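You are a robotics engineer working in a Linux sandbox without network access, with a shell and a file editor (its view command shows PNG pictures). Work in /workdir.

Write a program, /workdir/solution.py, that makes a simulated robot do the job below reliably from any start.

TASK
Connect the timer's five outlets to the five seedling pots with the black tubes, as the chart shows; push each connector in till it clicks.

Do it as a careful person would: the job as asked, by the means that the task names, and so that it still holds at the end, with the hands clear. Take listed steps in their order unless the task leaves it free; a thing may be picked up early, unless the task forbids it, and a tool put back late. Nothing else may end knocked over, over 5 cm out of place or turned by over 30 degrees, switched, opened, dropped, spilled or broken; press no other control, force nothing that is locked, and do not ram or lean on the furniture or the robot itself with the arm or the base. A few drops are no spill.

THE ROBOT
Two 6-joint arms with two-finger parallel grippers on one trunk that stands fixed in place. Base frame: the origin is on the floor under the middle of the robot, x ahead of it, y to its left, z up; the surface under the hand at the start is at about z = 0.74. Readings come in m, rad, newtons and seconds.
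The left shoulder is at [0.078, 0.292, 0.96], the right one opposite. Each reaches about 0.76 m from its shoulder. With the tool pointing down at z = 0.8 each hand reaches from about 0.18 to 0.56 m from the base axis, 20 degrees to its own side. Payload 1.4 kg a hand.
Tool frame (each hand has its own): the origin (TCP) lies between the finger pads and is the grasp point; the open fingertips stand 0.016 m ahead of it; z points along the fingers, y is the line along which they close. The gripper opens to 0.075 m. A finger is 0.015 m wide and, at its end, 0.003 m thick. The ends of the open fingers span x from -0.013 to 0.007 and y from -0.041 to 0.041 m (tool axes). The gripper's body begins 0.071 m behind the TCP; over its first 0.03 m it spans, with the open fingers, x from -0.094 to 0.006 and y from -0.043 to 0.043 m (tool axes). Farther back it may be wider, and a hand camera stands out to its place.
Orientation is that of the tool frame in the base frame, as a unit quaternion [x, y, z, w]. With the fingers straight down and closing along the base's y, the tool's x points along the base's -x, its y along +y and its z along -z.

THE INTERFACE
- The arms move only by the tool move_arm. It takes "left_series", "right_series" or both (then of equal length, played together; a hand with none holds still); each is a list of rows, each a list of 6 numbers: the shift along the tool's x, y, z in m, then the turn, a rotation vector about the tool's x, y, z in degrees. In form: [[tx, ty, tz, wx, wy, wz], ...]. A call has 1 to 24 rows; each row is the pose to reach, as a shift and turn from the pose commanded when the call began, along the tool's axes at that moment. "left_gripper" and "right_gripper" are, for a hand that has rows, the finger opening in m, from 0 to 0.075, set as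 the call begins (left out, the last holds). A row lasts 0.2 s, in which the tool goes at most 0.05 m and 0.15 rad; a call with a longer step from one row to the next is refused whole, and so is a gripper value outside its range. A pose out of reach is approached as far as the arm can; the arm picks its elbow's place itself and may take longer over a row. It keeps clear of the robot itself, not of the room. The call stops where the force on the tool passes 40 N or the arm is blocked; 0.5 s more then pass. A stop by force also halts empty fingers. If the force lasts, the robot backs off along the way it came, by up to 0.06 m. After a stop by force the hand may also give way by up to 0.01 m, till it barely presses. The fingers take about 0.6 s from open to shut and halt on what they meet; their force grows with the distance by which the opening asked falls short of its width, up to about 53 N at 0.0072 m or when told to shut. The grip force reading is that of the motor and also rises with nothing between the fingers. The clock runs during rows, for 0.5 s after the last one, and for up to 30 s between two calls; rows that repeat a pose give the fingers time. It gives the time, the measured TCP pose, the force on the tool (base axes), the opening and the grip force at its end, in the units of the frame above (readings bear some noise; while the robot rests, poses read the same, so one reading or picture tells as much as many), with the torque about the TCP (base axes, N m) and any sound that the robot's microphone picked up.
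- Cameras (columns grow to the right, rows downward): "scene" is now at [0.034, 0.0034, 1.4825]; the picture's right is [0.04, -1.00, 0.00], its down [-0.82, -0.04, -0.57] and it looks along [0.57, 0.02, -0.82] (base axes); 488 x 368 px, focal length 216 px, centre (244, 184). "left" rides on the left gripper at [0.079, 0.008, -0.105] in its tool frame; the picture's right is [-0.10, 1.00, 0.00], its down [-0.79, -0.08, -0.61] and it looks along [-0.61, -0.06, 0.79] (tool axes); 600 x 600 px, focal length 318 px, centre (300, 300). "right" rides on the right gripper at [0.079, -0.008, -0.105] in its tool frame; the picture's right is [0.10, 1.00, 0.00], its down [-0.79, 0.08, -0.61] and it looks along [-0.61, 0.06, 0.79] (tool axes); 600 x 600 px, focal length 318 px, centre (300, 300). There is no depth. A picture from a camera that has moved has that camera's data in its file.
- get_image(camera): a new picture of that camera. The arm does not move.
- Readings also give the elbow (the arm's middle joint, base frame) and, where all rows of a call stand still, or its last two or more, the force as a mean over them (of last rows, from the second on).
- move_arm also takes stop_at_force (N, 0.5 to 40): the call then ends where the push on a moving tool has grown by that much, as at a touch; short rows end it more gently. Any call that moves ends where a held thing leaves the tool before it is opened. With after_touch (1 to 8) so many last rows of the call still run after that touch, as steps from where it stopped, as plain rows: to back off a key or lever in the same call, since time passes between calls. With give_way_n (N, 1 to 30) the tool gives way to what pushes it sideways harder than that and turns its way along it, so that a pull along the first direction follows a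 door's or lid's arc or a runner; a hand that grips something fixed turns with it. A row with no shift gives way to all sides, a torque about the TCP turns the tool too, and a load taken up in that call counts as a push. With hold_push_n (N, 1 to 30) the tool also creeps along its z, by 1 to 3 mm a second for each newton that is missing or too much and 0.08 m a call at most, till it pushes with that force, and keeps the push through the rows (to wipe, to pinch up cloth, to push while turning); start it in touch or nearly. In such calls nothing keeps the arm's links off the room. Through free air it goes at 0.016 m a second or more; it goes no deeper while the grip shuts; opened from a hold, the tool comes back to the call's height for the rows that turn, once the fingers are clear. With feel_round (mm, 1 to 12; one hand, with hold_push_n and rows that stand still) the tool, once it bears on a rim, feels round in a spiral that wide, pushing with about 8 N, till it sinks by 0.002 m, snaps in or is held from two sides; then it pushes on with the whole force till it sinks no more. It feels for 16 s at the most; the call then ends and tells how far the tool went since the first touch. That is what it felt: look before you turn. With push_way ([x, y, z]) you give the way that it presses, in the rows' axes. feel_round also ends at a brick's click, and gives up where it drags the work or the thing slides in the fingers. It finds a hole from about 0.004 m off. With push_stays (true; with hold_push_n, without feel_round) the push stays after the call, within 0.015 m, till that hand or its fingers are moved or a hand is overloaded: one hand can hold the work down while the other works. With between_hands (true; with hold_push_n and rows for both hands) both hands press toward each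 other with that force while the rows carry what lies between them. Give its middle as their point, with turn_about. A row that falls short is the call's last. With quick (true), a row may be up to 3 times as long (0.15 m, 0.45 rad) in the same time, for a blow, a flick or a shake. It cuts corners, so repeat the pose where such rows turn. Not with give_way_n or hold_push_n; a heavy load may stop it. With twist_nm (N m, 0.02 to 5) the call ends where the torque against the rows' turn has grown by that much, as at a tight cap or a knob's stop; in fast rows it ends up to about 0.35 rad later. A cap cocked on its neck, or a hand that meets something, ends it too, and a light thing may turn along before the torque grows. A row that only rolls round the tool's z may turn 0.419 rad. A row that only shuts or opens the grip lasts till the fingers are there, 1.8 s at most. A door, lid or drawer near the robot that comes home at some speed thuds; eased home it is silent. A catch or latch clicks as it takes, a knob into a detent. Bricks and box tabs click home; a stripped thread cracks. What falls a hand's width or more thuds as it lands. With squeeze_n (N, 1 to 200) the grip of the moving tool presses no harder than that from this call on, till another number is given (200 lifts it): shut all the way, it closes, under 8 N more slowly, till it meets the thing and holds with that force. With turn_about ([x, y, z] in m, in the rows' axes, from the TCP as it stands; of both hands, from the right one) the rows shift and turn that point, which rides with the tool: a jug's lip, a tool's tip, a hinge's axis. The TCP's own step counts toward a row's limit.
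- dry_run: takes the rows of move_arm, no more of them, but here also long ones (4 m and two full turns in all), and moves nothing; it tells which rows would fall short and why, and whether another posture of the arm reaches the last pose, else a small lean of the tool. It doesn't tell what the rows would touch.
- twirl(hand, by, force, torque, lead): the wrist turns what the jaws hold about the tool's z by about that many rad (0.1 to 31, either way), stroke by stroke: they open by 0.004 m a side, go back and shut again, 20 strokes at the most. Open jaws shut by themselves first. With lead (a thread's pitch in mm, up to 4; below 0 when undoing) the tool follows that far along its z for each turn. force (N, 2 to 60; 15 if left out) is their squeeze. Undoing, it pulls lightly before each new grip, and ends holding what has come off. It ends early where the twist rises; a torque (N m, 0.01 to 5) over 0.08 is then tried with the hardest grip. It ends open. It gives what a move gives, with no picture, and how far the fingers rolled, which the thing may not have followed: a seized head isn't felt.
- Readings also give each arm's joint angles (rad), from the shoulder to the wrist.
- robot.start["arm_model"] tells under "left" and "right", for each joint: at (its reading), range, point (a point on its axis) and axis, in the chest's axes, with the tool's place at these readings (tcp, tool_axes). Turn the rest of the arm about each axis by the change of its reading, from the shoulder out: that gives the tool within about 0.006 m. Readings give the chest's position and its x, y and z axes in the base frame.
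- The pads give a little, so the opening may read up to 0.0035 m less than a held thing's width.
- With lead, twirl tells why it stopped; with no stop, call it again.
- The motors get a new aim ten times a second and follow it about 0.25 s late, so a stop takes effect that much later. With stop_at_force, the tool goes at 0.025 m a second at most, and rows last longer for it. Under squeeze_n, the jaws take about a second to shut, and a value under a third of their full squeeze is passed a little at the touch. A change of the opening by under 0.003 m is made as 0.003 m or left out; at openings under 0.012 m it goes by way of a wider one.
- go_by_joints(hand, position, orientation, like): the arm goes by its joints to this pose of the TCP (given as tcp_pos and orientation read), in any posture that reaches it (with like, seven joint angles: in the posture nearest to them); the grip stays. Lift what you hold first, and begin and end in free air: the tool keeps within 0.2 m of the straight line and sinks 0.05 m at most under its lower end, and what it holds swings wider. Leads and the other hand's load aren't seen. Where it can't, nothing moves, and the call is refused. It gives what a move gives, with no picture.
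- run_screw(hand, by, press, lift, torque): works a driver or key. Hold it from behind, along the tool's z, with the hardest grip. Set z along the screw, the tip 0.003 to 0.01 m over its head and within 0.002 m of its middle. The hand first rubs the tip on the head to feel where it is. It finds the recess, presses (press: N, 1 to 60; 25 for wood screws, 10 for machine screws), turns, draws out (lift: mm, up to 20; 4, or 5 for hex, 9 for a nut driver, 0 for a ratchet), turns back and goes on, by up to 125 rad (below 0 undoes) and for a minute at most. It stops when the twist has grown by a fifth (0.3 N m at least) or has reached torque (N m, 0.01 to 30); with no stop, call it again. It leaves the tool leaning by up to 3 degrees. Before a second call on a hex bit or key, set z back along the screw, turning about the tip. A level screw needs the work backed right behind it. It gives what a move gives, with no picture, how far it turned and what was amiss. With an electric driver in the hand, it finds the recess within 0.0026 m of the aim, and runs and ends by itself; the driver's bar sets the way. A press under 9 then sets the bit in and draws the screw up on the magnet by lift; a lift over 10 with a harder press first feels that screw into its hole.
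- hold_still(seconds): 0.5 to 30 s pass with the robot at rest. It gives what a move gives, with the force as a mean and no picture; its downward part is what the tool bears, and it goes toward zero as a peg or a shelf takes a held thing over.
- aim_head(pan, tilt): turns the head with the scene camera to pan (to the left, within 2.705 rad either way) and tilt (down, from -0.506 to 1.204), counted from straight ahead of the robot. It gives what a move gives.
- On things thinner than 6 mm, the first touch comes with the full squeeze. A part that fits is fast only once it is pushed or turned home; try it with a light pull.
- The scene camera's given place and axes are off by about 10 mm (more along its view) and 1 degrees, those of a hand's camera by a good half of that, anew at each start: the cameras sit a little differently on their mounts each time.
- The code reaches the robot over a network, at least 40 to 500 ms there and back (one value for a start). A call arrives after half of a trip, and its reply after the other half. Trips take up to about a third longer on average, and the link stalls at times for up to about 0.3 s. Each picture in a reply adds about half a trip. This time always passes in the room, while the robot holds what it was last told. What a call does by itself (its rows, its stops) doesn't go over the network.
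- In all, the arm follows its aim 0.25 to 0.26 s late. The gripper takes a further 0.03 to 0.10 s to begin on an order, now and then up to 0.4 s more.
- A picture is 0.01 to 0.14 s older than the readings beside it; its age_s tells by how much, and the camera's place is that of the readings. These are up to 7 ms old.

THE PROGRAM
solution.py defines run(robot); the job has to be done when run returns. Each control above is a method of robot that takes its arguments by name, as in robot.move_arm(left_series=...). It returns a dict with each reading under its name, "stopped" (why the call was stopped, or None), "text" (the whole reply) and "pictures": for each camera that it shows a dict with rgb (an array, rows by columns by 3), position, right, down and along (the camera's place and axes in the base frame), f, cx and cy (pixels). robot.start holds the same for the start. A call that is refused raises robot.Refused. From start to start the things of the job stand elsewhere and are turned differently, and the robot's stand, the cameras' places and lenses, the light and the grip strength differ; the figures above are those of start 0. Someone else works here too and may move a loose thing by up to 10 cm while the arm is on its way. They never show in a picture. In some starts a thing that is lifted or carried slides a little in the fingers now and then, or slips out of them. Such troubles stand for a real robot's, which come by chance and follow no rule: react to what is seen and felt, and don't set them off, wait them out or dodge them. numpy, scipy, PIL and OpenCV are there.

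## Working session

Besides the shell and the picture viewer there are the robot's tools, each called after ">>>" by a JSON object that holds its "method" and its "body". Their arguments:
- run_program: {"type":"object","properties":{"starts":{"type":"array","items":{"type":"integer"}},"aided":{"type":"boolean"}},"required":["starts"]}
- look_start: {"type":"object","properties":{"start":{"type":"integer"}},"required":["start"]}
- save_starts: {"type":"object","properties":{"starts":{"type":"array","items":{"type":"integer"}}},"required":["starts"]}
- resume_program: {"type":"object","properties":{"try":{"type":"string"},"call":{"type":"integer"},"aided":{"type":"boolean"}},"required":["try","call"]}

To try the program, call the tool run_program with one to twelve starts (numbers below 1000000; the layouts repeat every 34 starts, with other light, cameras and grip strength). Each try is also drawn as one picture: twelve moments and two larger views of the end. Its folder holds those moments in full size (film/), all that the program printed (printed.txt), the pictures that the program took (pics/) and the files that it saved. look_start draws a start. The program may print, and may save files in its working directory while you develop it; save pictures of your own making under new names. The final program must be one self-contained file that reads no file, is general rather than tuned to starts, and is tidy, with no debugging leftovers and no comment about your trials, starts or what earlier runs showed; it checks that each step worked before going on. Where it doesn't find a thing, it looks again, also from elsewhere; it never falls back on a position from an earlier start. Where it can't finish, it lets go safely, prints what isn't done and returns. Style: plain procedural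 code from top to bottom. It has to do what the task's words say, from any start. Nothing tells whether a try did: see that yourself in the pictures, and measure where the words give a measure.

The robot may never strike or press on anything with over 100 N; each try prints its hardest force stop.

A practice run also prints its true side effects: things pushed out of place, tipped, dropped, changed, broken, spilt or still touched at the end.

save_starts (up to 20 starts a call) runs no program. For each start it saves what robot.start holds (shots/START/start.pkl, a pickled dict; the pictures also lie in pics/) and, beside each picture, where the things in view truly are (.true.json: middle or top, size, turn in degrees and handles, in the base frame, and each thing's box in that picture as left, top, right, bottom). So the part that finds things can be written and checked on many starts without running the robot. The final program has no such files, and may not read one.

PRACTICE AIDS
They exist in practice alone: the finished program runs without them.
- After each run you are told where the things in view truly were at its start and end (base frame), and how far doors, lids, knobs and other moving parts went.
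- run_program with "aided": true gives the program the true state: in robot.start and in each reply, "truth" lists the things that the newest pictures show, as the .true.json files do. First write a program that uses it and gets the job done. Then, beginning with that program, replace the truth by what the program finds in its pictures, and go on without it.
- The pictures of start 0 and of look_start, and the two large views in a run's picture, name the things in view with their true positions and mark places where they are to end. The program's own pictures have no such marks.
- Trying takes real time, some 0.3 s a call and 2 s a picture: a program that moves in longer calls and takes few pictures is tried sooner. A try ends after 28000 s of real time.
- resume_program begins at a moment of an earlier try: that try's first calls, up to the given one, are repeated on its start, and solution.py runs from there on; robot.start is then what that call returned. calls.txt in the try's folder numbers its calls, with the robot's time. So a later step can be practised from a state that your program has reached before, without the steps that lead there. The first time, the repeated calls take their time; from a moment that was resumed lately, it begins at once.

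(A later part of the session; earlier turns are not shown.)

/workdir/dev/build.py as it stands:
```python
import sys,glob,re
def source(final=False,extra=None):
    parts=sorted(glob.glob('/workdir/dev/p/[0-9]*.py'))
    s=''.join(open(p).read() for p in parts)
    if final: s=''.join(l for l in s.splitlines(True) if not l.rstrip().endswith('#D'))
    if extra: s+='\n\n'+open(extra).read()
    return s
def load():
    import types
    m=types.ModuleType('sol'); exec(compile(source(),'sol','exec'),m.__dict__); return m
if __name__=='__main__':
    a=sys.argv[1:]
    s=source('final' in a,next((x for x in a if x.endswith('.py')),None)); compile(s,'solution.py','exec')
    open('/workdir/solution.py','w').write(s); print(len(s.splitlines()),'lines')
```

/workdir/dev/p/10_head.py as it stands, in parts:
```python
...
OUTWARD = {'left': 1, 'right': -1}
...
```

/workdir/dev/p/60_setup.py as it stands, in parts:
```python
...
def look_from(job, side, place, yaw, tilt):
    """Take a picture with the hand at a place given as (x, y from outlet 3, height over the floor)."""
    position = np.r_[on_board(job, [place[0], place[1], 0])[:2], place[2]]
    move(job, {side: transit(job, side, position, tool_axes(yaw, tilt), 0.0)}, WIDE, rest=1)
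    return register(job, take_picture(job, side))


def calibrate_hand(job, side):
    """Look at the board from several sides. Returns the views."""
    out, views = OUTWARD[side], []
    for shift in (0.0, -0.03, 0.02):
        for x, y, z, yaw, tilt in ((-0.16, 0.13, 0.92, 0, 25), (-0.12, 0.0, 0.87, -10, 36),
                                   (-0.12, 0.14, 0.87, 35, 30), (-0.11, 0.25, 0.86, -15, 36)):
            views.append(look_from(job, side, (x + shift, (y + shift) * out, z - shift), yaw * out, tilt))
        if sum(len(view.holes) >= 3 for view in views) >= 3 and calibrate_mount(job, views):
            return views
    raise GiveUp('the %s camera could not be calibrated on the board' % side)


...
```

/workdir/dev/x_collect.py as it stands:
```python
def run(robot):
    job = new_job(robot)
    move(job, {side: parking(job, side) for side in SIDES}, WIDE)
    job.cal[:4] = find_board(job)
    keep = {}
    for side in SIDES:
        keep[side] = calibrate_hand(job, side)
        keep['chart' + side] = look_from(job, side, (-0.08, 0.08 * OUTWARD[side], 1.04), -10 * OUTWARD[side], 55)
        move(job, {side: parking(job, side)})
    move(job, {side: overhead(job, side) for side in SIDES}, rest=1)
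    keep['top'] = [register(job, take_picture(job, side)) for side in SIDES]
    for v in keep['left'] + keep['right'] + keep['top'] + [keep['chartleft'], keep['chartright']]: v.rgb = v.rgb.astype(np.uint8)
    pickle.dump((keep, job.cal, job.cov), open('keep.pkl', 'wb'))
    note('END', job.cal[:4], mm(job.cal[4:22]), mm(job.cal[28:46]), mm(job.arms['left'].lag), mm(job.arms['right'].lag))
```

```bash
cd /workdir && cat > tmp/show.py <<'E'
import sys,pickle,numpy as np,cv2
sys.path.insert(0,'/workdir/dev')
from PIL import Image
ims=[]
for d in sys.argv[1:]:
    keep,cal,cov=pickle.load(open(d+'/keep.pkl','rb'))
    ims.append(np.hstack([keep['top'][0].rgb,keep['top'][1].rgb,keep['chartleft'].rgb]))
Image.fromarray(np.vstack(ims)).save('/workdir/tmp/a.png')
E
python3 tmp/show.py runs/014_start10 runs/014_start33
```

```text
(no output)
```

View /workdir/tmp/a.png

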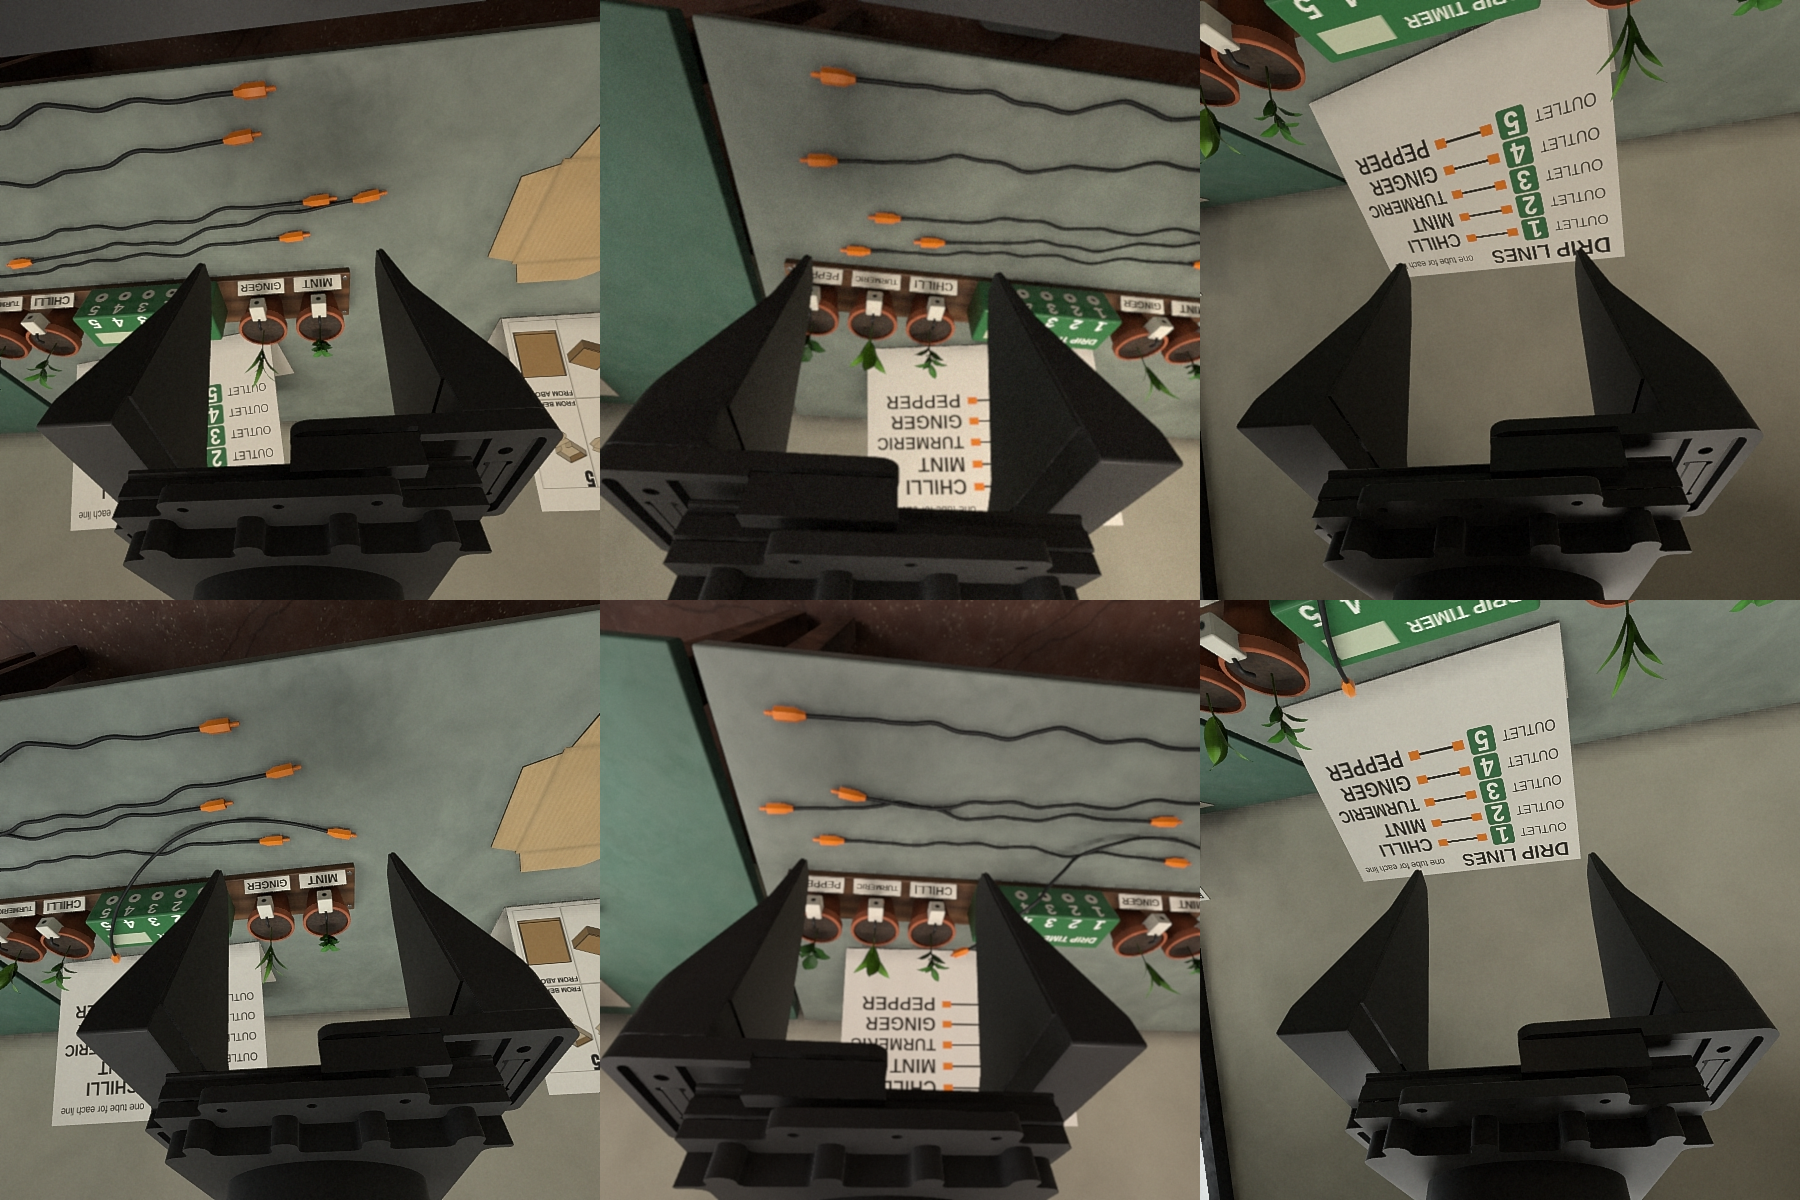

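```bash
cd /workdir && python3 - <<'E'
p='dev/p/60_setup.py'
s=open(p).read()
s=s.replace("""(-0.12, 0.14, 0.87, 35, 30), (-0.11, 0.25, 0.86, -15, 36)):""","""(-0.12, 0.14, 0.87, 35, 30), (-0.11, 0.25, 0.86, -15, 36), (-0.08, 0.08, 1.04, -10, 55)):""")
open(p,'w').write(s)
p='dev/x_collect.py'
s=open(p).read()
s=s.replace("""        keep['chart' + side] = look_from(job, side, (-0.08, 0.08 * OUTWARD[side], 1.04), -10 * OUTWARD[side], 55)
""","""        keep['chart' + side] = keep[side][-1]
""")
open(p,'w').write(s)
E
python3 dev/build.py dev/x_collect.py
```

```text
481 lines
```

>>> {"method": "run_program", "body": {"starts": [0,2,7,12,13,19,21,23,24,26,27,31], "aided": true}}

```text
start 0: the program ran to its end; ended at 45 s after 28 calls; force stops 0; side effects: none; picture: runs/015_start0/film.png
truly, at the start (base frame, m): drip tube middle [0.294, 0.009, 0.743]; tube connector middle [0.294, 0.263, 0.746], turned 0.0 degrees; tube connector middle [0.295, -0.245, 0.746], turned -180.0 degrees; drip tube middle [0.336, 0.051, 0.743]; tube connector middle [0.34, 0.305, 0.746], turned -1.0 degrees; tube connector middle [0.332, -0.203, 0.746], turned 179.0 degrees; drip tube middle [0.381, 0.158, 0.744]; tube connector middle [0.384, 0.411, 0.746], turned 2.0 degrees; tube connector middle [0.379, -0.095, 0.746], turned -177.0 degrees; drip tube middle [0.391, 0.062, 0.743]; tube connector middle [0.355, 0.313, 0.746], turned 10.0 degrees; tube connector middle [0.408, -0.191, 0.746], turned -177.0 degrees; drip tube middle [0.462, 0.083, 0.743]; tube connector middle [0.445, 0.336, 0.746], turned 4.0 degrees; tube connector middle [0.48, -0.171, 0.746], turned -176.0 degrees
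truly, at the end (base frame, m): drip tube middle [0.294, 0.009, 0.743]; tube connector middle [0.294, 0.263, 0.746], turned 0.0 degrees; tube connector middle [0.295, -0.245, 0.746], turned -180.0 degrees; drip tube middle [0.336, 0.051, 0.743]; tube connector middle [0.34, 0.305, 0.746], turned -1.0 degrees; tube connector middle [0.332, -0.203, 0.746], turned 179.0 degrees; drip tube middle [0.381, 0.158, 0.744]; tube connector middle [0.384, 0.411, 0.746], turned 2.0 degrees; tube connector middle [0.379, -0.095, 0.746], turned -177.0 degrees; drip tube middle [0.391, 0.062, 0.743]; tube connector middle [0.355, 0.313, 0.746], turned 10.0 degrees; tube connector middle [0.408, -0.191, 0.746], turned -177.0 degrees; drip tube middle [0.462, 0.083, 0.743]; tube connector middle [0.445, 0.336, 0.746], turned 4.0 degrees; tube connector middle [0.48, -0.171, 0.746], turned -176.0 degrees; brown sampler box lid flap middle [0.445, 0.613, 0.741], turned to 0.0 degrees (shut 90.0, open 0.0)
truly, parts that move: brown sampler box lid flap turns from 90 (shut) to 0 (open) degrees: 0 at the start, 0 to 0 on the way, 0 at the end; brown sampler box right lid wing turns from 90 (shut) to 0 (open) degrees: 0 at the start, 0 to 0 on the way, 0 at the end; brown sampler box lid turns from 90 (shut) to 0 (open) degrees: 0 at the start, 0 to 0 on the way, 0 at the end; brown sampler box left lid wing turns from 90 (shut) to 0 (open) degrees: 0 at the start, 0 to 0 on the way, 0 at the end; brown sampler box right back ear turns from 90 (shut) to 0 (open) degrees: 0 at the start, 0 to 0 on the way, 0 at the end

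start 2: the program ran to its end; ended at 40 s after 28 calls; force stops 0; side effects: none; picture: runs/015_start2/film.png
truly, at the start (base frame, m): drip tube middle [0.231, -0.133, 0.743]; tube connector middle [0.24, 0.121, 0.746], turned -2.0 degrees; tube connector middle [0.221, -0.386, 0.746], turned 178.0 degrees; drip tube middle [0.287, 0.022, 0.744]; tube connector middle [0.301, 0.274, 0.746], turned 6.0 degrees; tube connector middle [0.275, -0.229, 0.746], turned -174.0 degrees; drip tube middle [0.29, -0.051, 0.743]; tube connector middle [0.28, 0.203, 0.746], turned 0.0 degrees; tube connector middle [0.303, -0.304, 0.746], turned -177.0 degrees; drip tube middle [0.351, -0.069, 0.743]; tube connector middle [0.343, 0.185, 0.746], turned 2.0 degrees; tube connector middle [0.359, -0.323, 0.746], turned -178.0 degrees; drip tube middle [0.43, -0.029, 0.743]; tube connector middle [0.432, 0.225, 0.746], turned -1.0 degrees; tube connector middle [0.428, -0.283, 0.746], turned 179.0 degrees; brown sampler box lid flap middle [0.395, 0.463, 0.741], turned to 0.0 degrees (shut 90.0, open 0.0)
truly, at the end (base frame, m): drip tube middle [0.231, -0.133, 0.743]; tube connector middle [0.24, 0.121, 0.746], turned -2.0 degrees; tube connector middle [0.221, -0.386, 0.746], turned 178.0 degrees; drip tube middle [0.287, 0.022, 0.744]; tube connector middle [0.301, 0.274, 0.746], turned 6.0 degrees; tube connector middle [0.275, -0.229, 0.746], turned -174.0 degrees; drip tube middle [0.29, -0.051, 0.743]; tube connector middle [0.28, 0.203, 0.746], turned 0.0 degrees; tube connector middle [0.303, -0.304, 0.746], turned -177.0 degrees; drip tube middle [0.351, -0.069, 0.743]; tube connector middle [0.343, 0.185, 0.746], turned 2.0 degrees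; tube connector middle [0.359, -0.323, 0.746], turned -178.0 degrees; drip tube middle [0.43, -0.029, 0.743]; tube connector middle [0.432, 0.225, 0.746], turned -1.0 degrees; tube connector middle [0.428, -0.283, 0.746], turned 179.0 degrees; brown sampler box lid flap middle [0.395, 0.463, 0.741], turned to 0.0 degrees (shut 90.0, open 0.0)
truly, parts that move: brown sampler box lid flap turns from 90 (shut) to 0 (open) degrees: 0 at the start, 0 to 0 on the way, 0 at the end; brown sampler box right lid wing turns from 90 (shut) to 0 (open) degrees: 0 at the start, 0 to 0 on the way, 0 at the end; brown sampler box lid turns from 90 (shut) to 0 (open) degrees: 0 at the start, 0 to 0 on the way, 0 at the end; brown sampler box right back ear turns from 90 (shut) to 0 (open) degrees: 0 at the start, 0 to 0 on the way, 0 at the end; brown sampler box back wall turns from 90 (shut) to 0 (open) degrees: -0 at the start, -0 to -0 on the way, -0 at the end

start 7: the program ran to its end; ended at 41 s after 28 calls; force stops 0; side effects: none; picture: runs/015_start7/film.png
truly, at the start (base frame, m): drip tube middle [0.321, -0.15, 0.745]; tube connector middle [0.226, 0.082, 0.733], turned 29.0 degrees; tube connector middle [0.381, -0.396, 0.746], turned -168.0 degrees; drip tube middle [0.304, -0.056, 0.743]; tube connector middle [0.283, 0.197, 0.746], turned 8.0 degrees; tube connector middle [0.332, -0.308, 0.746], turned -172.0 degrees; drip tube middle [0.399, -0.113, 0.745]; tube connector middle [0.382, 0.139, 0.746], turned 1.0 degrees; tube connector middle [0.424, -0.366, 0.746], turned -174.0 degrees; drip tube middle [0.401, 0.021, 0.743]; tube connector middle [0.397, 0.272, 0.746], turned 5.0 degrees; tube connector middle [0.445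, -0.223, 0.746], turned -156.0 degrees; drip tube middle [0.453, -0.125, 0.743]; tube connector middle [0.441, 0.129, 0.746], turned 2.0 degrees; tube connector middle [0.463, -0.379, 0.746], turned -178.0 degrees; brown sampler box lid flap middle [0.445, 0.513, 0.741], turned to 0.0 degrees (shut 90.0, open 0.0)
truly, at the end (base frame, m): drip tube middle [0.321, -0.15, 0.745]; tube connector middle [0.226, 0.082, 0.733], turned 29.0 degrees; tube connector middle [0.381, -0.396, 0.746], turned -168.0 degrees; drip tube middle [0.304, -0.056, 0.743]; tube connector middle [0.283, 0.197, 0.746], turned 8.0 degrees; tube connector middle [0.332, -0.308, 0.746], turned -172.0 degrees; drip tube middle [0.399, -0.113, 0.745]; tube connector middle [0.382, 0.139, 0.746], turned 1.0 degrees; tube connector middle [0.424, -0.366, 0.746], turned -174.0 degrees; drip tube middle [0.401, 0.021, 0.743]; tube connector middle [0.397, 0.272, 0.746], turned 5.0 degrees; tube connector middle [0.445, -0.223, 0.746], turned -156.0 degrees; drip tube middle [0.453, -0.125, 0.743]; tube connector middle [0.441, 0.129, 0.746], turned 2.0 degrees; tube connector middle [0.463, -0.379, 0.746], turned -178.0 degrees; brown sampler box lid flap middle [0.445, 0.513, 0.741], turned to 0.0 degrees (shut 90.0, open 0.0)
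truly, parts that move: brown sampler box lid flap turns from 90 (shut) to 0 (open) degrees: 0 at the start, 0 to 0 on the way, 0 at the end; brown sampler box right lid wing turns from 90 (shut) to 0 (open) degrees: 0 at the start, 0 to 0 on the way, 0 at the end; brown sampler box lid turns from 90 (shut) to 0 (open) degrees: 0 at the start, 0 to 0 on the way, 0 at the end; brown sampler box right back ear turns from 90 (shut) to 0 (open) degrees: 0 at the start, 0 to 0 on the way, 0 at the end; brown sampler box left lid wing turns from 90 (shut) to 0 (open) degrees: 0 at the start, 0 to 0 on the way, 0 at the end; brown sampler box back wall turns from 90 (shut) to 0 (open) degrees: -0 at the start, -0 to -0 on the way, -0 at the end

start 12: the program ran to its end; ended at 38 s after 28 calls; force stops 0; side effects: none; picture: runs/015_start12/film.png
truly, at the start (base frame, m): drip tube middle [0.31, 0.041, 0.743]; tube connector middle [0.307, 0.294, 0.746], turned -2.0 degrees; tube connector middle [0.319, -0.213, 0.746], turned 180.0 degrees; drip tube middle [0.366, 0.187, 0.745]; tube connector middle [0.338, 0.438, 0.746], turned 0.0 degrees; tube connector middle [0.452, -0.046, 0.753], turned -145.0 degrees; drip tube middle [0.425, 0.193, 0.746]; tube connector middle [0.461, 0.444, 0.746], turned -1.0 degrees; tube connector middle [0.373, -0.055, 0.746], turned 166.0 degrees; drip tube middle [0.408, 0.182, 0.746]; tube connector middle [0.394, 0.436, 0.746], turned -1.0 degrees; tube connector middle [0.448, -0.069, 0.746], turned -172.0 degrees; drip tube middle [0.429, 0.054, 0.743]; tube connector middle [0.462, 0.303, 0.746], turned 3.0 degrees; tube connector middle [0.391, -0.195, 0.746], turned 178.0 degrees
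truly, at the end (base frame, m): drip tube middle [0.31, 0.041, 0.743]; tube connector middle [0.307, 0.294, 0.746], turned -2.0 degrees; tube connector middle [0.319, -0.213, 0.746], turned 180.0 degrees; drip tube middle [0.366, 0.187, 0.745]; tube connector middle [0.338, 0.438, 0.746], turned 0.0 degrees; tube connector middle [0.452, -0.046, 0.753], turned -145.0 degrees; drip tube middle [0.425, 0.193, 0.746]; tube connector middle [0.461, 0.444, 0.746], turned -1.0 degrees; tube connector middle [0.373, -0.055, 0.746], turned 166.0 degrees; drip tube middle [0.408, 0.182, 0.746]; tube connector middle [0.394, 0.436, 0.746], turned -1.0 degrees; tube connector middle [0.448, -0.069, 0.746], turned -172.0 degrees; drip tube middle [0.429, 0.054, 0.743]; tube connector middle [0.462, 0.303, 0.746], turned 3.0 degrees; tube connector middle [0.391, -0.195, 0.746], turned 178.0 degrees; brown sampler box lid flap middle [0.445, 0.663, 0.741], turned to 0.0 degrees (shut 90.0, open 0.0)
truly, parts that move: brown sampler box lid flap turns from 90 (shut) to 0 (open) degrees: 0 at the start, 0 to 0 on the way, 0 at the end

start 13: the program ran to its end; ended at 52 s after 28 calls; force stops 0; side effects: none; picture: runs/015_start13/film.png
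truly, at the start (base frame, m): drip tube middle [0.24, -0.085, 0.743]; tube connector middle [0.23, 0.169, 0.746], turned 2.0 degrees; tube connector middle [0.25, -0.338, 0.746], turned -178.0 degrees; drip tube middle [0.311, 0.104, 0.743]; tube connector middle [0.367, 0.351, 0.746], turned -6.0 degrees; tube connector middle [0.266, -0.144, 0.746], turned 180.0 degrees; drip tube middle [0.313, 0.09, 0.745]; tube connector middle [0.3, 0.344, 0.746], turned 5.0 degrees; tube connector middle [0.338, -0.162, 0.751], turned -171.0 degrees; drip tube middle [0.358, -0.066, 0.743]; tube connector middle [0.361, 0.185, 0.746], turned 12.0 degrees; tube connector middle [0.338, -0.318, 0.746], turned 180.0 degrees; drip tube middle [0.391, -0.001, 0.746]; tube connector middle [0.325, 0.242, 0.746], turned 19.0 degrees; tube connector middle [0.419, -0.253, 0.746], turned -180.0 degrees
truly, at the end (base frame, m): drip tube middle [0.24, -0.085, 0.743]; tube connector middle [0.23, 0.169, 0.746], turned 2.0 degrees; tube connector middle [0.25, -0.338, 0.746], turned -178.0 degrees; drip tube middle [0.311, 0.104, 0.743]; tube connector middle [0.367, 0.351, 0.746], turned -6.0 degrees; tube connector middle [0.266, -0.144, 0.746], turned 180.0 degrees; drip tube middle [0.313, 0.09, 0.745]; tube connector middle [0.3, 0.344, 0.746], turned 5.0 degrees; tube connector middle [0.338, -0.162, 0.751], turned -171.0 degrees; drip tube middle [0.358, -0.066, 0.743]; tube connector middle [0.361, 0.185, 0.746], turned 12.0 degrees; tube connector middle [0.338, -0.318, 0.746], turned 180.0 degrees; drip tube middle [0.391, -0.001, 0.746]; tube connector middle [0.325, 0.242, 0.746], turned 19.0 degrees; tube connector middle [0.419, -0.253, 0.746], turned -180.0 degrees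; brown sampler box lid flap middle [0.395, 0.563, 0.741], turned to 0.0 degrees (shut 90.0, open 0.0)
truly, parts that move: brown sampler box lid flap turns from 90 (shut) to 0 (open) degrees: 0 at the start, 0 to 0 on the way, 0 at the end

start 19: the program ran to its end; ended at 44 s after 28 calls; force stops 0; side effects: none; picture: runs/015_start19/film.png
truly, at the start (base frame, m): drip tube middle [0.261, 0.013, 0.746]; tube connector middle [0.337, 0.25, 0.746], turned -28.0 degrees; tube connector middle [0.241, -0.238, 0.746], turned 179.0 degrees; drip tube middle [0.238, 0.084, 0.724]; tube connector middle [0.314, 0.305, 0.746], turned -5.0 degrees; tube connector middle [0.146, -0.043, 0.589], turned 138.0 degrees; drip tube middle [0.307, -0.123, 0.743]; tube connector middle [0.329, 0.131, 0.746], turned -3.0 degrees; tube connector middle [0.282, -0.375, 0.746], turned 175.0 degrees; drip tube middle [0.387, -0.141, 0.745]; tube connector middle [0.359, 0.111, 0.746], turned 4.0 degrees; tube connector middle [0.427, -0.392, 0.746], turned -171.0 degrees; drip tube middle [0.4, -0.056, 0.746]; tube connector middle [0.385, 0.197, 0.746], turned 14.0 degrees; tube connector middle [0.398, -0.309, 0.746], turned -177.0 degrees
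truly, at the end (base frame, m): drip tube middle [0.261, 0.013, 0.746]; tube connector middle [0.337, 0.25, 0.746], turned -28.0 degrees; tube connector middle [0.241, -0.238, 0.746], turned 179.0 degrees; drip tube middle [0.238, 0.084, 0.724]; tube connector middle [0.314, 0.305, 0.746], turned -5.0 degrees; drip tube middle [0.307, -0.123, 0.743]; tube connector middle [0.329, 0.131, 0.746], turned -3.0 degrees; tube connector middle [0.282, -0.375, 0.746], turned 175.0 degrees; drip tube middle [0.387, -0.141, 0.745]; tube connector middle [0.359, 0.111, 0.746], turned 4.0 degrees; tube connector middle [0.427, -0.392, 0.746], turned -171.0 degrees; drip tube middle [0.4, -0.056, 0.746]; tube connector middle [0.385, 0.197, 0.746], turned 14.0 degrees; tube connector middle [0.398, -0.309, 0.746], turned -177.0 degrees; brown sampler box lid flap middle [0.395, 0.513, 0.741], turned to 0.0 degrees (shut 90.0, open 0.0)
truly, parts that move: brown sampler box lid flap turns from 90 (shut) to 0 (open) degrees: 0 at the start, 0 to 0 on the way, 0 at the end; brown sampler box right lid wing turns from 90 (shut) to 0 (open) degrees: 0 at the start, 0 to 0 on the way, 0 at the end; brown sampler box lid turns from 90 (shut) to 0 (open) degrees: 0 at the start, 0 to 0 on the way, 0 at the end; brown sampler box right back ear turns from 90 (shut) to 0 (open) degrees: 0 at the start, 0 to 0 on the way, 0 at the end; brown sampler box left lid wing turns from 90 (shut) to 0 (open) degrees: 0 at the start, 0 to 0 on the way, 0 at the end; brown sampler box back wall turns from 90 (shut) to 0 (open) degrees: -0 at the start, -0 to -0 on the way, -0 at the end; brown sampler box left back ear turns from 90 (shut) to 0 (open) degrees: 0 at the start, 0 to 0 on the way, 0 at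 the end

start 21: the program ran to its end; ended at 39 s after 28 calls; force stops 0; side effects: none; picture: runs/015_start21/film.png
truly, at the start (base frame, m): drip tube middle [0.254, -0.081, 0.743]; tube connector middle [0.254, 0.173, 0.746], turned 0.0 degrees; tube connector middle [0.253, -0.335, 0.746], turned 178.0 degrees; drip tube middle [0.304, -0.05, 0.745]; tube connector middle [0.323, 0.202, 0.746], turned -12.0 degrees; tube connector middle [0.302, -0.303, 0.747], turned 174.0 degrees; drip tube middle [0.307, -0.182, 0.746]; tube connector middle [0.337, 0.07, 0.746], turned 180.0 degrees; tube connector middle [0.258, -0.432, 0.747], turned -7.0 degrees; drip tube middle [0.329, -0.116, 0.743]; tube connector middle [0.354, 0.137, 0.746], turned -4.0 degrees; tube connector middle [0.302, -0.368, 0.746], turned 173.0 degrees; drip tube middle [0.386, -0.035, 0.743]; tube connector middle [0.355, 0.218, 0.746], turned 7.0 degrees; tube connector middle [0.418, -0.287, 0.746], turned -173.0 degrees; brown sampler box lid flap middle [0.395, 0.463, 0.741], turned to 0.0 degrees (shut 90.0, open 0.0)
truly, at the end (base frame, m): drip tube middle [0.254, -0.081, 0.743]; tube connector middle [0.254, 0.173, 0.746], turned 0.0 degrees; tube connector middle [0.253, -0.335, 0.746], turned 178.0 degrees; drip tube middle [0.304, -0.05, 0.745]; tube connector middle [0.323, 0.202, 0.746], turned -12.0 degrees; tube connector middle [0.302, -0.303, 0.747], turned 174.0 degrees; drip tube middle [0.307, -0.182, 0.746]; tube connector middle [0.337, 0.07, 0.746], turned 180.0 degrees; tube connector middle [0.258, -0.432, 0.747], turned -7.0 degrees; drip tube middle [0.329, -0.116, 0.743]; tube connector middle [0.354, 0.137, 0.746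], turned -4.0 degrees; tube connector middle [0.302, -0.368, 0.746], turned 173.0 degrees; drip tube middle [0.386, -0.035, 0.743]; tube connector middle [0.355, 0.218, 0.746], turned 7.0 degrees; tube connector middle [0.418, -0.287, 0.746], turned -173.0 degrees; brown sampler box lid flap middle [0.395, 0.463, 0.741], turned to 0.0 degrees (shut 90.0, open 0.0)
truly, parts that move: brown sampler box lid flap turns from 90 (shut) to 0 (open) degrees: 0 at the start, 0 to 0 on the way, 0 at the end; brown sampler box right lid wing turns from 90 (shut) to 0 (open) degrees: 0 at the start, 0 to 0 on the way, 0 at the end

start 23: the program ran to its end; ended at 50 s after 28 calls; force stops 0; side effects: none; picture: runs/015_start23/film.png
truly, at the start (base frame, m): drip tube middle [0.345, 0.04, 0.743]; tube connector middle [0.327, 0.293, 0.746], turned 2.0 degrees; tube connector middle [0.354, -0.213, 0.746], turned 177.0 degrees; drip tube middle [0.313, -0.079, 0.744]; tube connector middle [0.4, 0.143, 0.747], turned -41.0 degrees; tube connector middle [0.346, -0.319, 0.746], turned -159.0 degrees; drip tube middle [0.369, -0.102, 0.743]; tube connector middle [0.365, 0.153, 0.746], turned 1.0 degrees; tube connector middle [0.373, -0.356, 0.746], turned -179.0 degrees; drip tube middle [0.428, -0.14, 0.743]; tube connector middle [0.43, 0.114, 0.746], turned 0.0 degrees; tube connector middle [0.426, -0.394, 0.746], turned 180.0 degrees; drip tube middle [0.458, -0.066, 0.743]; tube connector middle [0.464, 0.188, 0.746], turned -1.0 degrees; tube connector middle [0.452, -0.32, 0.746], turned 179.0 degrees
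truly, at the end (base frame, m): drip tube middle [0.345, 0.04, 0.743]; tube connector middle [0.327, 0.293, 0.746], turned 2.0 degrees; tube connector middle [0.354, -0.213, 0.746], turned 177.0 degrees; drip tube middle [0.313, -0.079, 0.744]; tube connector middle [0.4, 0.143, 0.747], turned -41.0 degrees; tube connector middle [0.346, -0.319, 0.746], turned -159.0 degrees; drip tube middle [0.369, -0.102, 0.743]; tube connector middle [0.365, 0.153, 0.746], turned 1.0 degrees; tube connector middle [0.373, -0.356, 0.746], turned -179.0 degrees; drip tube middle [0.428, -0.14, 0.743]; tube connector middle [0.43, 0.114, 0.746], turned 0.0 degrees; tube connector middle [0.426, -0.394, 0.746], turned 180.0 degrees; drip tube middle [0.458, -0.066, 0.743]; tube connector middle [0.464, 0.188, 0.746], turned -1.0 degrees; tube connector middle [0.452, -0.32, 0.746], turned 179.0 degrees; brown sampler box lid flap middle [0.445, 0.513, 0.741], turned to 0.0 degrees (shut 90.0, open 0.0)
truly, parts that move: brown sampler box right lid wing turns from 90 (shut) to 0 (open) degrees: 0 at the start, 0 to 0 on the way, 0 at the end; brown sampler box lid flap turns from 90 (shut) to 0 (open) degrees: 0 at the start, 0 to 0 on the way, 0 at the end; brown sampler box lid turns from 90 (shut) to 0 (open) degrees: 0 at the start, 0 to 0 on the way, 0 at the end; brown sampler box right back ear turns from 90 (shut) to 0 (open) degrees: 0 at the start, 0 to 0 on the way, 0 at the end; brown sampler box left lid wing turns from 90 (shut) to 0 (open) degrees: 0 at the start, 0 to 0 on the way, 0 at the end; brown sampler box back wall turns from 90 (shut) to 0 (open) degrees: -0 at the start, -0 to -0 on the way, -0 at the end

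start 24: the program ran to its end; ended at 41 s after 28 calls; force stops 0; side effects: none; picture: runs/015_start24/film.png
truly, at the start (base frame, m): drip tube middle [0.259, 0.016, 0.744]; tube connector middle [0.239, 0.267, 0.746], turned -1.0 degrees; tube connector middle [0.293, -0.235, 0.746], turned -172.0 degrees; drip tube middle [0.313, 0.186, 0.743]; tube connector middle [0.32, 0.439, 0.746], turned -3.0 degrees; tube connector middle [0.298, -0.067, 0.746], turned 175.0 degrees; drip tube middle [0.267, 0.115, 0.744]; tube connector middle [0.349, 0.354, 0.746], turned 156.0 degrees; tube connector middle [0.211, -0.132, 0.747], turned -9.0 degrees; drip tube middle [0.405, 0.23, 0.744]; tube connector middle [0.441, 0.479, 0.746], turned 1.0 degrees; tube connector middle [0.364, -0.019, 0.746], turned 178.0 degrees; drip tube middle [0.395, 0.088, 0.743]; tube connector middle [0.39, 0.341, 0.746], turned 0.0 degrees; tube connector middle [0.392, -0.167, 0.746], turned 179.0 degrees; chart middle [0.663, 0.038, 0.873], turned -93.0 degrees
truly, at the end (base frame, m): drip tube middle [0.259, 0.016, 0.744]; tube connector middle [0.239, 0.267, 0.746], turned -1.0 degrees; tube connector middle [0.293, -0.235, 0.746], turned -172.0 degrees; drip tube middle [0.313, 0.186, 0.743]; tube connector middle [0.32, 0.439, 0.746], turned -3.0 degrees; tube connector middle [0.298, -0.067, 0.746], turned 175.0 degrees; drip tube middle [0.267, 0.115, 0.744]; tube connector middle [0.349, 0.354, 0.746], turned 156.0 degrees; tube connector middle [0.211, -0.132, 0.747], turned -9.0 degrees; drip tube middle [0.405, 0.23, 0.744]; tube connector middle [0.441, 0.479, 0.746], turned 1.0 degrees; tube connector middle [0.364, -0.019, 0.746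], turned 178.0 degrees; drip tube middle [0.395, 0.088, 0.743]; tube connector middle [0.39, 0.341, 0.746], turned 0.0 degrees; tube connector middle [0.392, -0.167, 0.746], turned 179.0 degrees; brown sampler box lid flap middle [0.395, 0.663, 0.741], turned to 0.0 degrees (shut 90.0, open 0.0)
truly, parts that move: brown sampler box lid flap turns from 90 (shut) to 0 (open) degrees: 0 at the start, 0 to 0 on the way, 0 at the end

start 26: the program ran to its end; ended at 40 s after 28 calls; force stops 0; side effects: none; picture: runs/015_start26/film.png
truly, at the start (base frame, m): drip tube middle [0.316, -0.036, 0.744]; tube connector middle [0.305, 0.218, 0.746], turned 4.0 degrees; tube connector middle [0.318, -0.289, 0.746], turned -177.0 degrees; drip tube middle [0.325, 0.032, 0.744]; tube connector middle [0.312, 0.285, 0.746], turned 3.0 degrees; tube connector middle [0.339, -0.22, 0.747], turned -172.0 degrees; drip tube middle [0.37, 0.004, 0.743]; tube connector middle [0.375, 0.258, 0.746], turned -1.0 degrees; tube connector middle [0.365, -0.25, 0.746], turned 179.0 degrees; drip tube middle [0.42, 0.052, 0.743]; tube connector middle [0.423, 0.306, 0.746], turned -1.0 degrees; tube connector middle [0.417, -0.202, 0.746], turned 179.0 degrees; drip tube middle [0.465, -0.033, 0.743]; tube connector middle [0.474, 0.221, 0.746], turned -2.0 degrees; tube connector middle [0.456, -0.286, 0.746], turned 178.0 degrees
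truly, at the end (base frame, m): drip tube middle [0.316, -0.036, 0.744]; tube connector middle [0.305, 0.218, 0.746], turned 4.0 degrees; tube connector middle [0.318, -0.289, 0.746], turned -177.0 degrees; drip tube middle [0.325, 0.032, 0.744]; tube connector middle [0.312, 0.285, 0.746], turned 3.0 degrees; tube connector middle [0.339, -0.22, 0.747], turned -172.0 degrees; drip tube middle [0.37, 0.004, 0.743]; tube connector middle [0.375, 0.258, 0.746], turned -1.0 degrees; tube connector middle [0.365, -0.25, 0.746], turned 179.0 degrees; drip tube middle [0.42, 0.052, 0.743]; tube connector middle [0.423, 0.306, 0.746], turned -1.0 degrees; tube connector middle [0.417, -0.202, 0.746], turned 179.0 degrees; drip tube middle [0.465, -0.033, 0.743]; tube connector middle [0.474, 0.221, 0.746], turned -2.0 degrees; tube connector middle [0.456, -0.286, 0.746], turned 178.0 degrees; brown sampler box lid flap middle [0.445, 0.563, 0.741], turned to 0.0 degrees (shut 90.0, open 0.0)
truly, parts that move: brown sampler box lid flap turns from 90 (shut) to 0 (open) degrees: 0 at the start, 0 to 0 on the way, 0 at the end; brown sampler box right lid wing turns from 90 (shut) to 0 (open) degrees: 0 at the start, 0 to 0 on the way, 0 at the end; brown sampler box lid turns from 90 (shut) to 0 (open) degrees: 0 at the start, 0 to 0 on the way, 0 at the end; brown sampler box right back ear turns from 90 (shut) to 0 (open) degrees: 0 at the start, 0 to 0 on the way, 0 at the end; brown sampler box left lid wing turns from 90 (shut) to 0 (open) degrees: 0 at the start, 0 to 0 on the way, 0 at the end; brown sampler box back wall turns from 90 (shut) to 0 (open) degrees: -0 at the start, -0 to -0 on the way, -0 at the end

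start 27: the program ran to its end; ended at 45 s after 28 calls; force stops 0; side effects: none; picture: runs/015_start27/film.png
truly, at the start (base frame, m): drip tube middle [0.361, 0.139, 0.743]; tube connector middle [0.386, 0.391, 0.746], turned -7.0 degrees; tube connector middle [0.341, -0.115, 0.746], turned 175.0 degrees; drip tube middle [0.429, -0.062, 0.744]; tube connector middle [0.369, 0.185, 0.746], turned 17.0 degrees; tube connector middle [0.474, -0.312, 0.746], turned -171.0 degrees; drip tube middle [0.43, 0.099, 0.743]; tube connector middle [0.42, 0.352, 0.746], turned 2.0 degrees; tube connector middle [0.42, -0.154, 0.746], turned 178.0 degrees; drip tube middle [0.51, 0.104, 0.744]; tube connector middle [0.534, 0.357, 0.746], turned -3.0 degrees; tube connector middle [0.493, -0.149, 0.746], turned 180.0 degrees; drip tube middle [0.507, -0.026, 0.743]; tube connector middle [0.496, 0.228, 0.746], turned 1.0 degrees; tube connector middle [0.515, -0.28, 0.746], turned -177.0 degrees
truly, at the end (base frame, m): drip tube middle [0.361, 0.139, 0.743]; tube connector middle [0.386, 0.391, 0.746], turned -7.0 degrees; tube connector middle [0.341, -0.115, 0.746], turned 175.0 degrees; drip tube middle [0.429, -0.062, 0.744]; tube connector middle [0.369, 0.185, 0.746], turned 17.0 degrees; tube connector middle [0.474, -0.312, 0.746], turned -171.0 degrees; drip tube middle [0.43, 0.099, 0.743]; tube connector middle [0.42, 0.352, 0.746], turned 2.0 degrees; tube connector middle [0.42, -0.154, 0.746], turned 178.0 degrees; drip tube middle [0.51, 0.104, 0.744]; tube connector middle [0.534, 0.357, 0.746], turned -3.0 degrees; tube connector middle [0.493, -0.149, 0.746], turned 180.0 degrees; drip tube middle [0.507, -0.026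, 0.743]; tube connector middle [0.496, 0.228, 0.746], turned 1.0 degrees; tube connector middle [0.515, -0.28, 0.746], turned -177.0 degrees; brown sampler box lid flap middle [0.495, 0.613, 0.741], turned to 0.0 degrees (shut 90.0, open 0.0)
truly, parts that move: brown sampler box lid flap turns from 90 (shut) to 0 (open) degrees: 0 at the start, 0 to 0 on the way, 0 at the end; brown sampler box right lid wing turns from 90 (shut) to 0 (open) degrees: 0 at the start, 0 to 0 on the way, 0 at the end

start 31: the program ran to its end; ended at 44 s after 28 calls; force stops 0; side effects: none; picture: runs/015_start31/film.png
truly, at the start (base frame, m): drip tube middle [0.25, -0.124, 0.743]; tube connector middle [0.261, 0.13, 0.746], turned -3.0 degrees; tube connector middle [0.238, -0.377, 0.746], turned 177.0 degrees; drip tube middle [0.28, -0.061, 0.743]; tube connector middle [0.27, 0.193, 0.746], turned 2.0 degrees; tube connector middle [0.29, -0.314, 0.746], turned -178.0 degrees; drip tube middle [0.372, 0.035, 0.746]; tube connector middle [0.407, 0.286, 0.746], turned -16.0 degrees; tube connector middle [0.325, -0.213, 0.746], turned 162.0 degrees; drip tube middle [0.363, -0.125, 0.745]; tube connector middle [0.39, 0.128, 0.746], turned -5.0 degrees; tube connector middle [0.329, -0.376, 0.746], turned 171.0 degrees; drip tube middle [0.431, -0.036, 0.743]; tube connector middle [0.434, 0.218, 0.746], turned -1.0 degrees; tube connector middle [0.429, -0.29, 0.746], turned 179.0 degrees; brown sampler box lid flap middle [0.395, 0.513, 0.741], turned to 0.0 degrees (shut 90.0, open 0.0)
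truly, at the end (base frame, m): drip tube middle [0.25, -0.124, 0.743]; tube connector middle [0.261, 0.13, 0.746], turned -3.0 degrees; tube connector middle [0.238, -0.377, 0.746], turned 177.0 degrees; drip tube middle [0.28, -0.061, 0.743]; tube connector middle [0.27, 0.193, 0.746], turned 2.0 degrees; tube connector middle [0.29, -0.314, 0.746], turned -178.0 degrees; drip tube middle [0.372, 0.035, 0.746]; tube connector middle [0.407, 0.286, 0.746], turned -16.0 degrees; tube connector middle [0.325, -0.213, 0.746], turned 162.0 degrees; drip tube middle [0.363, -0.125, 0.745]; tube connector middle [0.39, 0.128, 0.746], turned -5.0 degrees; tube connector middle [0.329, -0.376, 0.746], turned 171.0 degrees; drip tube middle [0.431, -0.036, 0.743]; tube connector middle [0.434, 0.218, 0.746], turned -1.0 degrees; tube connector middle [0.429, -0.29, 0.746], turned 179.0 degrees; brown sampler box lid flap middle [0.395, 0.513, 0.741], turned to 0.0 degrees (shut 90.0, open 0.0)
truly, parts that move: brown sampler box lid flap turns from 90 (shut) to 0 (open) degrees: 0 at the start, 0 to 0 on the way, 0 at the end; brown sampler box right lid wing turns from 90 (shut) to 0 (open) degrees: 0 at the start, 0 to 0 on the way, 0 at the end
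```

```bash
cd /workdir; grep -H -E "tips|END|call .* t .* \[.*'" runs/015_*/log.txt | cut -c1-200
```

```text
runs/015_start0/log.txt:   tips [200.7364 284.75   371.0559 272.25  ] [203.353  290.7914 368.604  276.4734]
runs/015_start0/log.txt:   tips [214.825 254.75  385.59  268.75 ] [219.3141 258.6005 385.8379 272.5803]
runs/015_start0/log.txt:END [0.4991 0.0952 0.7753 0.0085] [-20.9  26.8  -1.6  46.8 -16.9 -53.3   4.2  -0.9 -20.3   3.3  -0.9  -1.6   7.5   5.2  -0.2  -3.   -0.5 -10.3] [ -6.4  19.9  -5.2  15.4 -18.8  
runs/015_start12/log.txt:   tips [208.9951 265.5    391.5223 250.25  ] [210.8283 269.3882 388.1305 255.1727]
runs/015_start12/log.txt:   tips [202.86   243.     386.1523 258.25  ] [210.3186 248.2504 389.4883 263.922 ]
runs/015_start12/log.txt:END [ 0.4953  0.1371  0.7754 -0.0045] [ 10.8  13.2  -0.2  40.8  19.4  58.    3.7  -0.6 -13.9   0.3   0.6  -2.1  -5.4  -1.3   1.2  -2.2   6.5  -2.1] [-14.9  29.3  -4.2  64.1  -
runs/015_start13/log.txt:   tips [220.0599 279.     400.2971 264.    ] [221.1814 283.4427 395.2669 269.0874]
runs/015_start13/log.txt:   tips [229.3666 254.5    410.5857 269.75  ] [231.5252 257.8502 407.9305 272.8005]
runs/015_start13/log.txt:END [ 0.4605  0.0418  0.7751 -0.0018] [  7.2  18.9  -5.5 -12.2  51.2  -1.8  -0.9   1.1 -18.6  -0.4  -1.1  -0.4   1.2  -4.4   4.5  -0.6  -1.6   0.6] [ -0.5  21.2  -8.2  -6.2  2
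runs/015_start19/log.txt:   tips [209.4965 273.25   386.9281 258.25  ] [212.8614 277.8578 384.4607 263.1804]
runs/015_start19/log.txt:   tips [205.7606 260.     379.9129 272.75  ] [208.3783 264.4088 378.2384 278.321 ]
runs/015_start19/log.txt:END [ 0.4511 -0.0111  0.7754 -0.0055] [ -1.   25.   -6.7  23.4  13.1 -45.8   2.2   5.4 -18.7   0.3  -0.8  -0.8  -0.6   2.4   0.9   5.4   0.4   3.6] [-11.9  17.6  -4.7  33.5  -
runs/015_start2/log.txt:   tips [201.8485 267.25   378.6406 253.25  ] [204.8344 269.078  378.4364 255.045 ]
runs/015_start2/log.txt:   tips [210.6287 263.     391.2946 277.75  ] [217.853  264.3415 392.7299 278.9331]
runs/015_start2/log.txt:END [ 0.4634 -0.0635  0.7749 -0.0091] [-13.2  18.2  -9.9 -23.1 -34.   26.8  -1.4   5.2 -14.7  -1.    2.5  -0.   -1.6   4.5  -0.3   6.6  -7.6  -3.7] [-19.8  19.1  -6.5 -16.3 -29
runs/015_start21/log.txt:   tips [204.8962 279.75   385.7219 265.5   ] [209.699  280.4083 386.9728 266.0474]
runs/015_start21/log.txt:   tips [224.148  260.5    398.0401 274.    ] [222.0004 267.2666 390.7356 280.9334]
runs/015_start21/log.txt:END [ 0.4599 -0.0609  0.7752 -0.0066] [  2.1  15.6  -1.  -11.8  33.7  17.2  -0.4   2.4 -11.9  -0.3   0.1   1.2   1.5   2.9   5.7   3.6  -7.3  -2.2] [-10.8  10.   -6.9  -1.5  -
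runs/015_start23/log.txt:   tips [194.6149 276.     376.51   259.25  ] [196.972  278.3212 374.668  264.0779]
runs/015_start23/log.txt:   tips [221.3354 254.75   395.0331 269.    ] [225.5282 260.945  394.0982 275.5011]
runs/015_start23/log.txt:END [ 0.5041 -0.0074  0.7752  0.0088] [-16.9  23.   -9.   36.9  -4.4  29.1   3.3  -2.6 -14.1   1.5   1.5  -1.8  -2.    6.6   4.3  -0.2  -0.2   8.3] [ 12.3  17.5  -0.3  -6.7  1
runs/015_start24/log.txt:   tips [215.0833 269.     390.008  253.    ] [216.2368 275.133  387.1233 260.819 ]
runs/015_start24/log.txt:   tips [211.0261 242.75   412.6231 259.    ] [213.7625 241.7423 409.6972 258.1554]
runs/015_start24/log.txt:END [0.4524 0.1413 0.7752 0.0033] [ -7.8  27.9  -5.   18.3  -1.1  22.3   1.7   2.5 -25.1   0.2   0.9  -1.2  -0.2  -2.7  -2.4  -8.2  -2.4   3.4] [ -8.2  22.7 -10.2  20.3  -3.9 
runs/015_start26/log.txt:   tips [224.3285 268.25   388.4262 253.25  ] [223.5156 271.6946 383.1569 258.1881]
runs/015_start26/log.txt:   tips [218.1963 258.     390.407  272.    ] [221.8952 263.6285 389.0535 277.0962]
runs/015_start26/log.txt:END [0.5171 0.0419 0.7752 0.01  ] [-26.   18.6 -13.7 -11.1 -36.9  31.3  -0.7   8.1 -13.4   0.7   1.4  -0.7   5.7  -3.3 -10.   -3.3  -8.5   3.3] [ 13.1   3.7  -0.6 -55.1  33.6 
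runs/015_start27/log.txt:   tips [206.9764 261.25   404.3063 242.75  ] [208.9054 273.6526 401.7181 256.5072]
runs/015_start27/log.txt:   tips [201.8531 250.25   383.0339 266.75  ] [202.7494 251.943  378.6592 266.0575]
runs/015_start27/log.txt:END [0.5624 0.1075 0.7753 0.0313] [-16.7  20.5  -8.1  18.5  58.3 -22.3   1.7  -1.8 -16.9   2.1  -1.1  -2.8 -12.1  -3.8   8.2  -6.4  -2.1   3.4] [ 12.9   4.3  -3.4 -70.9 -36.2 
runs/015_start31/log.txt:   tips [202.6791 284.     386.7382 269.    ] [206.4015 283.3394 382.8319 269.5466]
runs/015_start31/log.txt:   tips [230.1496 254.5    397.3043 269.    ] [234.0776 258.3153 397.7902 272.1908]
runs/015_start31/log.txt:END [ 0.4653 -0.0165  0.7752 -0.0232] [  8.5  10.6 -10.5 -53.5  -3.3   1.9  -3.3   3.2 -14.9  -2.4   1.6  -0.8   0.5   3.1   8.3   5.2   2.3   3.1] [-39.2  20.3  -2.3  -0.2 -4
runs/015_start7/log.txt:   tips [194.901  260.     383.7466 243.25  ] [199.0287 271.3568 382.2911 255.7578]
runs/015_start7/log.txt:   tips [201.3404 243.     392.7509 257.75  ] [205.5575 250.8886 389.8995 265.3773]
runs/015_start7/log.txt:END [ 0.4886 -0.0116  0.7754 -0.0075] [ -0.8  27.1  -3.5  58.   14.8   8.2   5.2  -4.9 -13.7  -1.4   0.4  -1.  -10.7   4.1   4.4  -0.8   4.7   0.8] [-22.5  14.7   1.2  78.8 -19
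```

```bash
cd /workdir && cat > tmp/show.py <<'E'
import sys,pickle,numpy as np,cv2,glob
sys.path.insert(0,'/workdir/dev')
from PIL import Image
ims=[]
for d in sys.argv[1:]:
    keep,cal,cov=pickle.load(open(d+'/keep.pkl','rb'))
    im=np.hstack([keep['top'][1].rgb[:360][::-1,::-1],keep['top'][0].rgb[:360][::-1,::-1]][::-1])
    im=np.ascontiguousarray(im); cv2.putText(im,d[-7:],(5,20),0,0.7,(255,255,0),2)
    ims.append(im)
Image.fromarray(np.vstack(ims)).save('/workdir/tmp/a.png')
E
python3 tmp/show.py runs/015_start{7,12,19,21}
```

```text
(no output)
```

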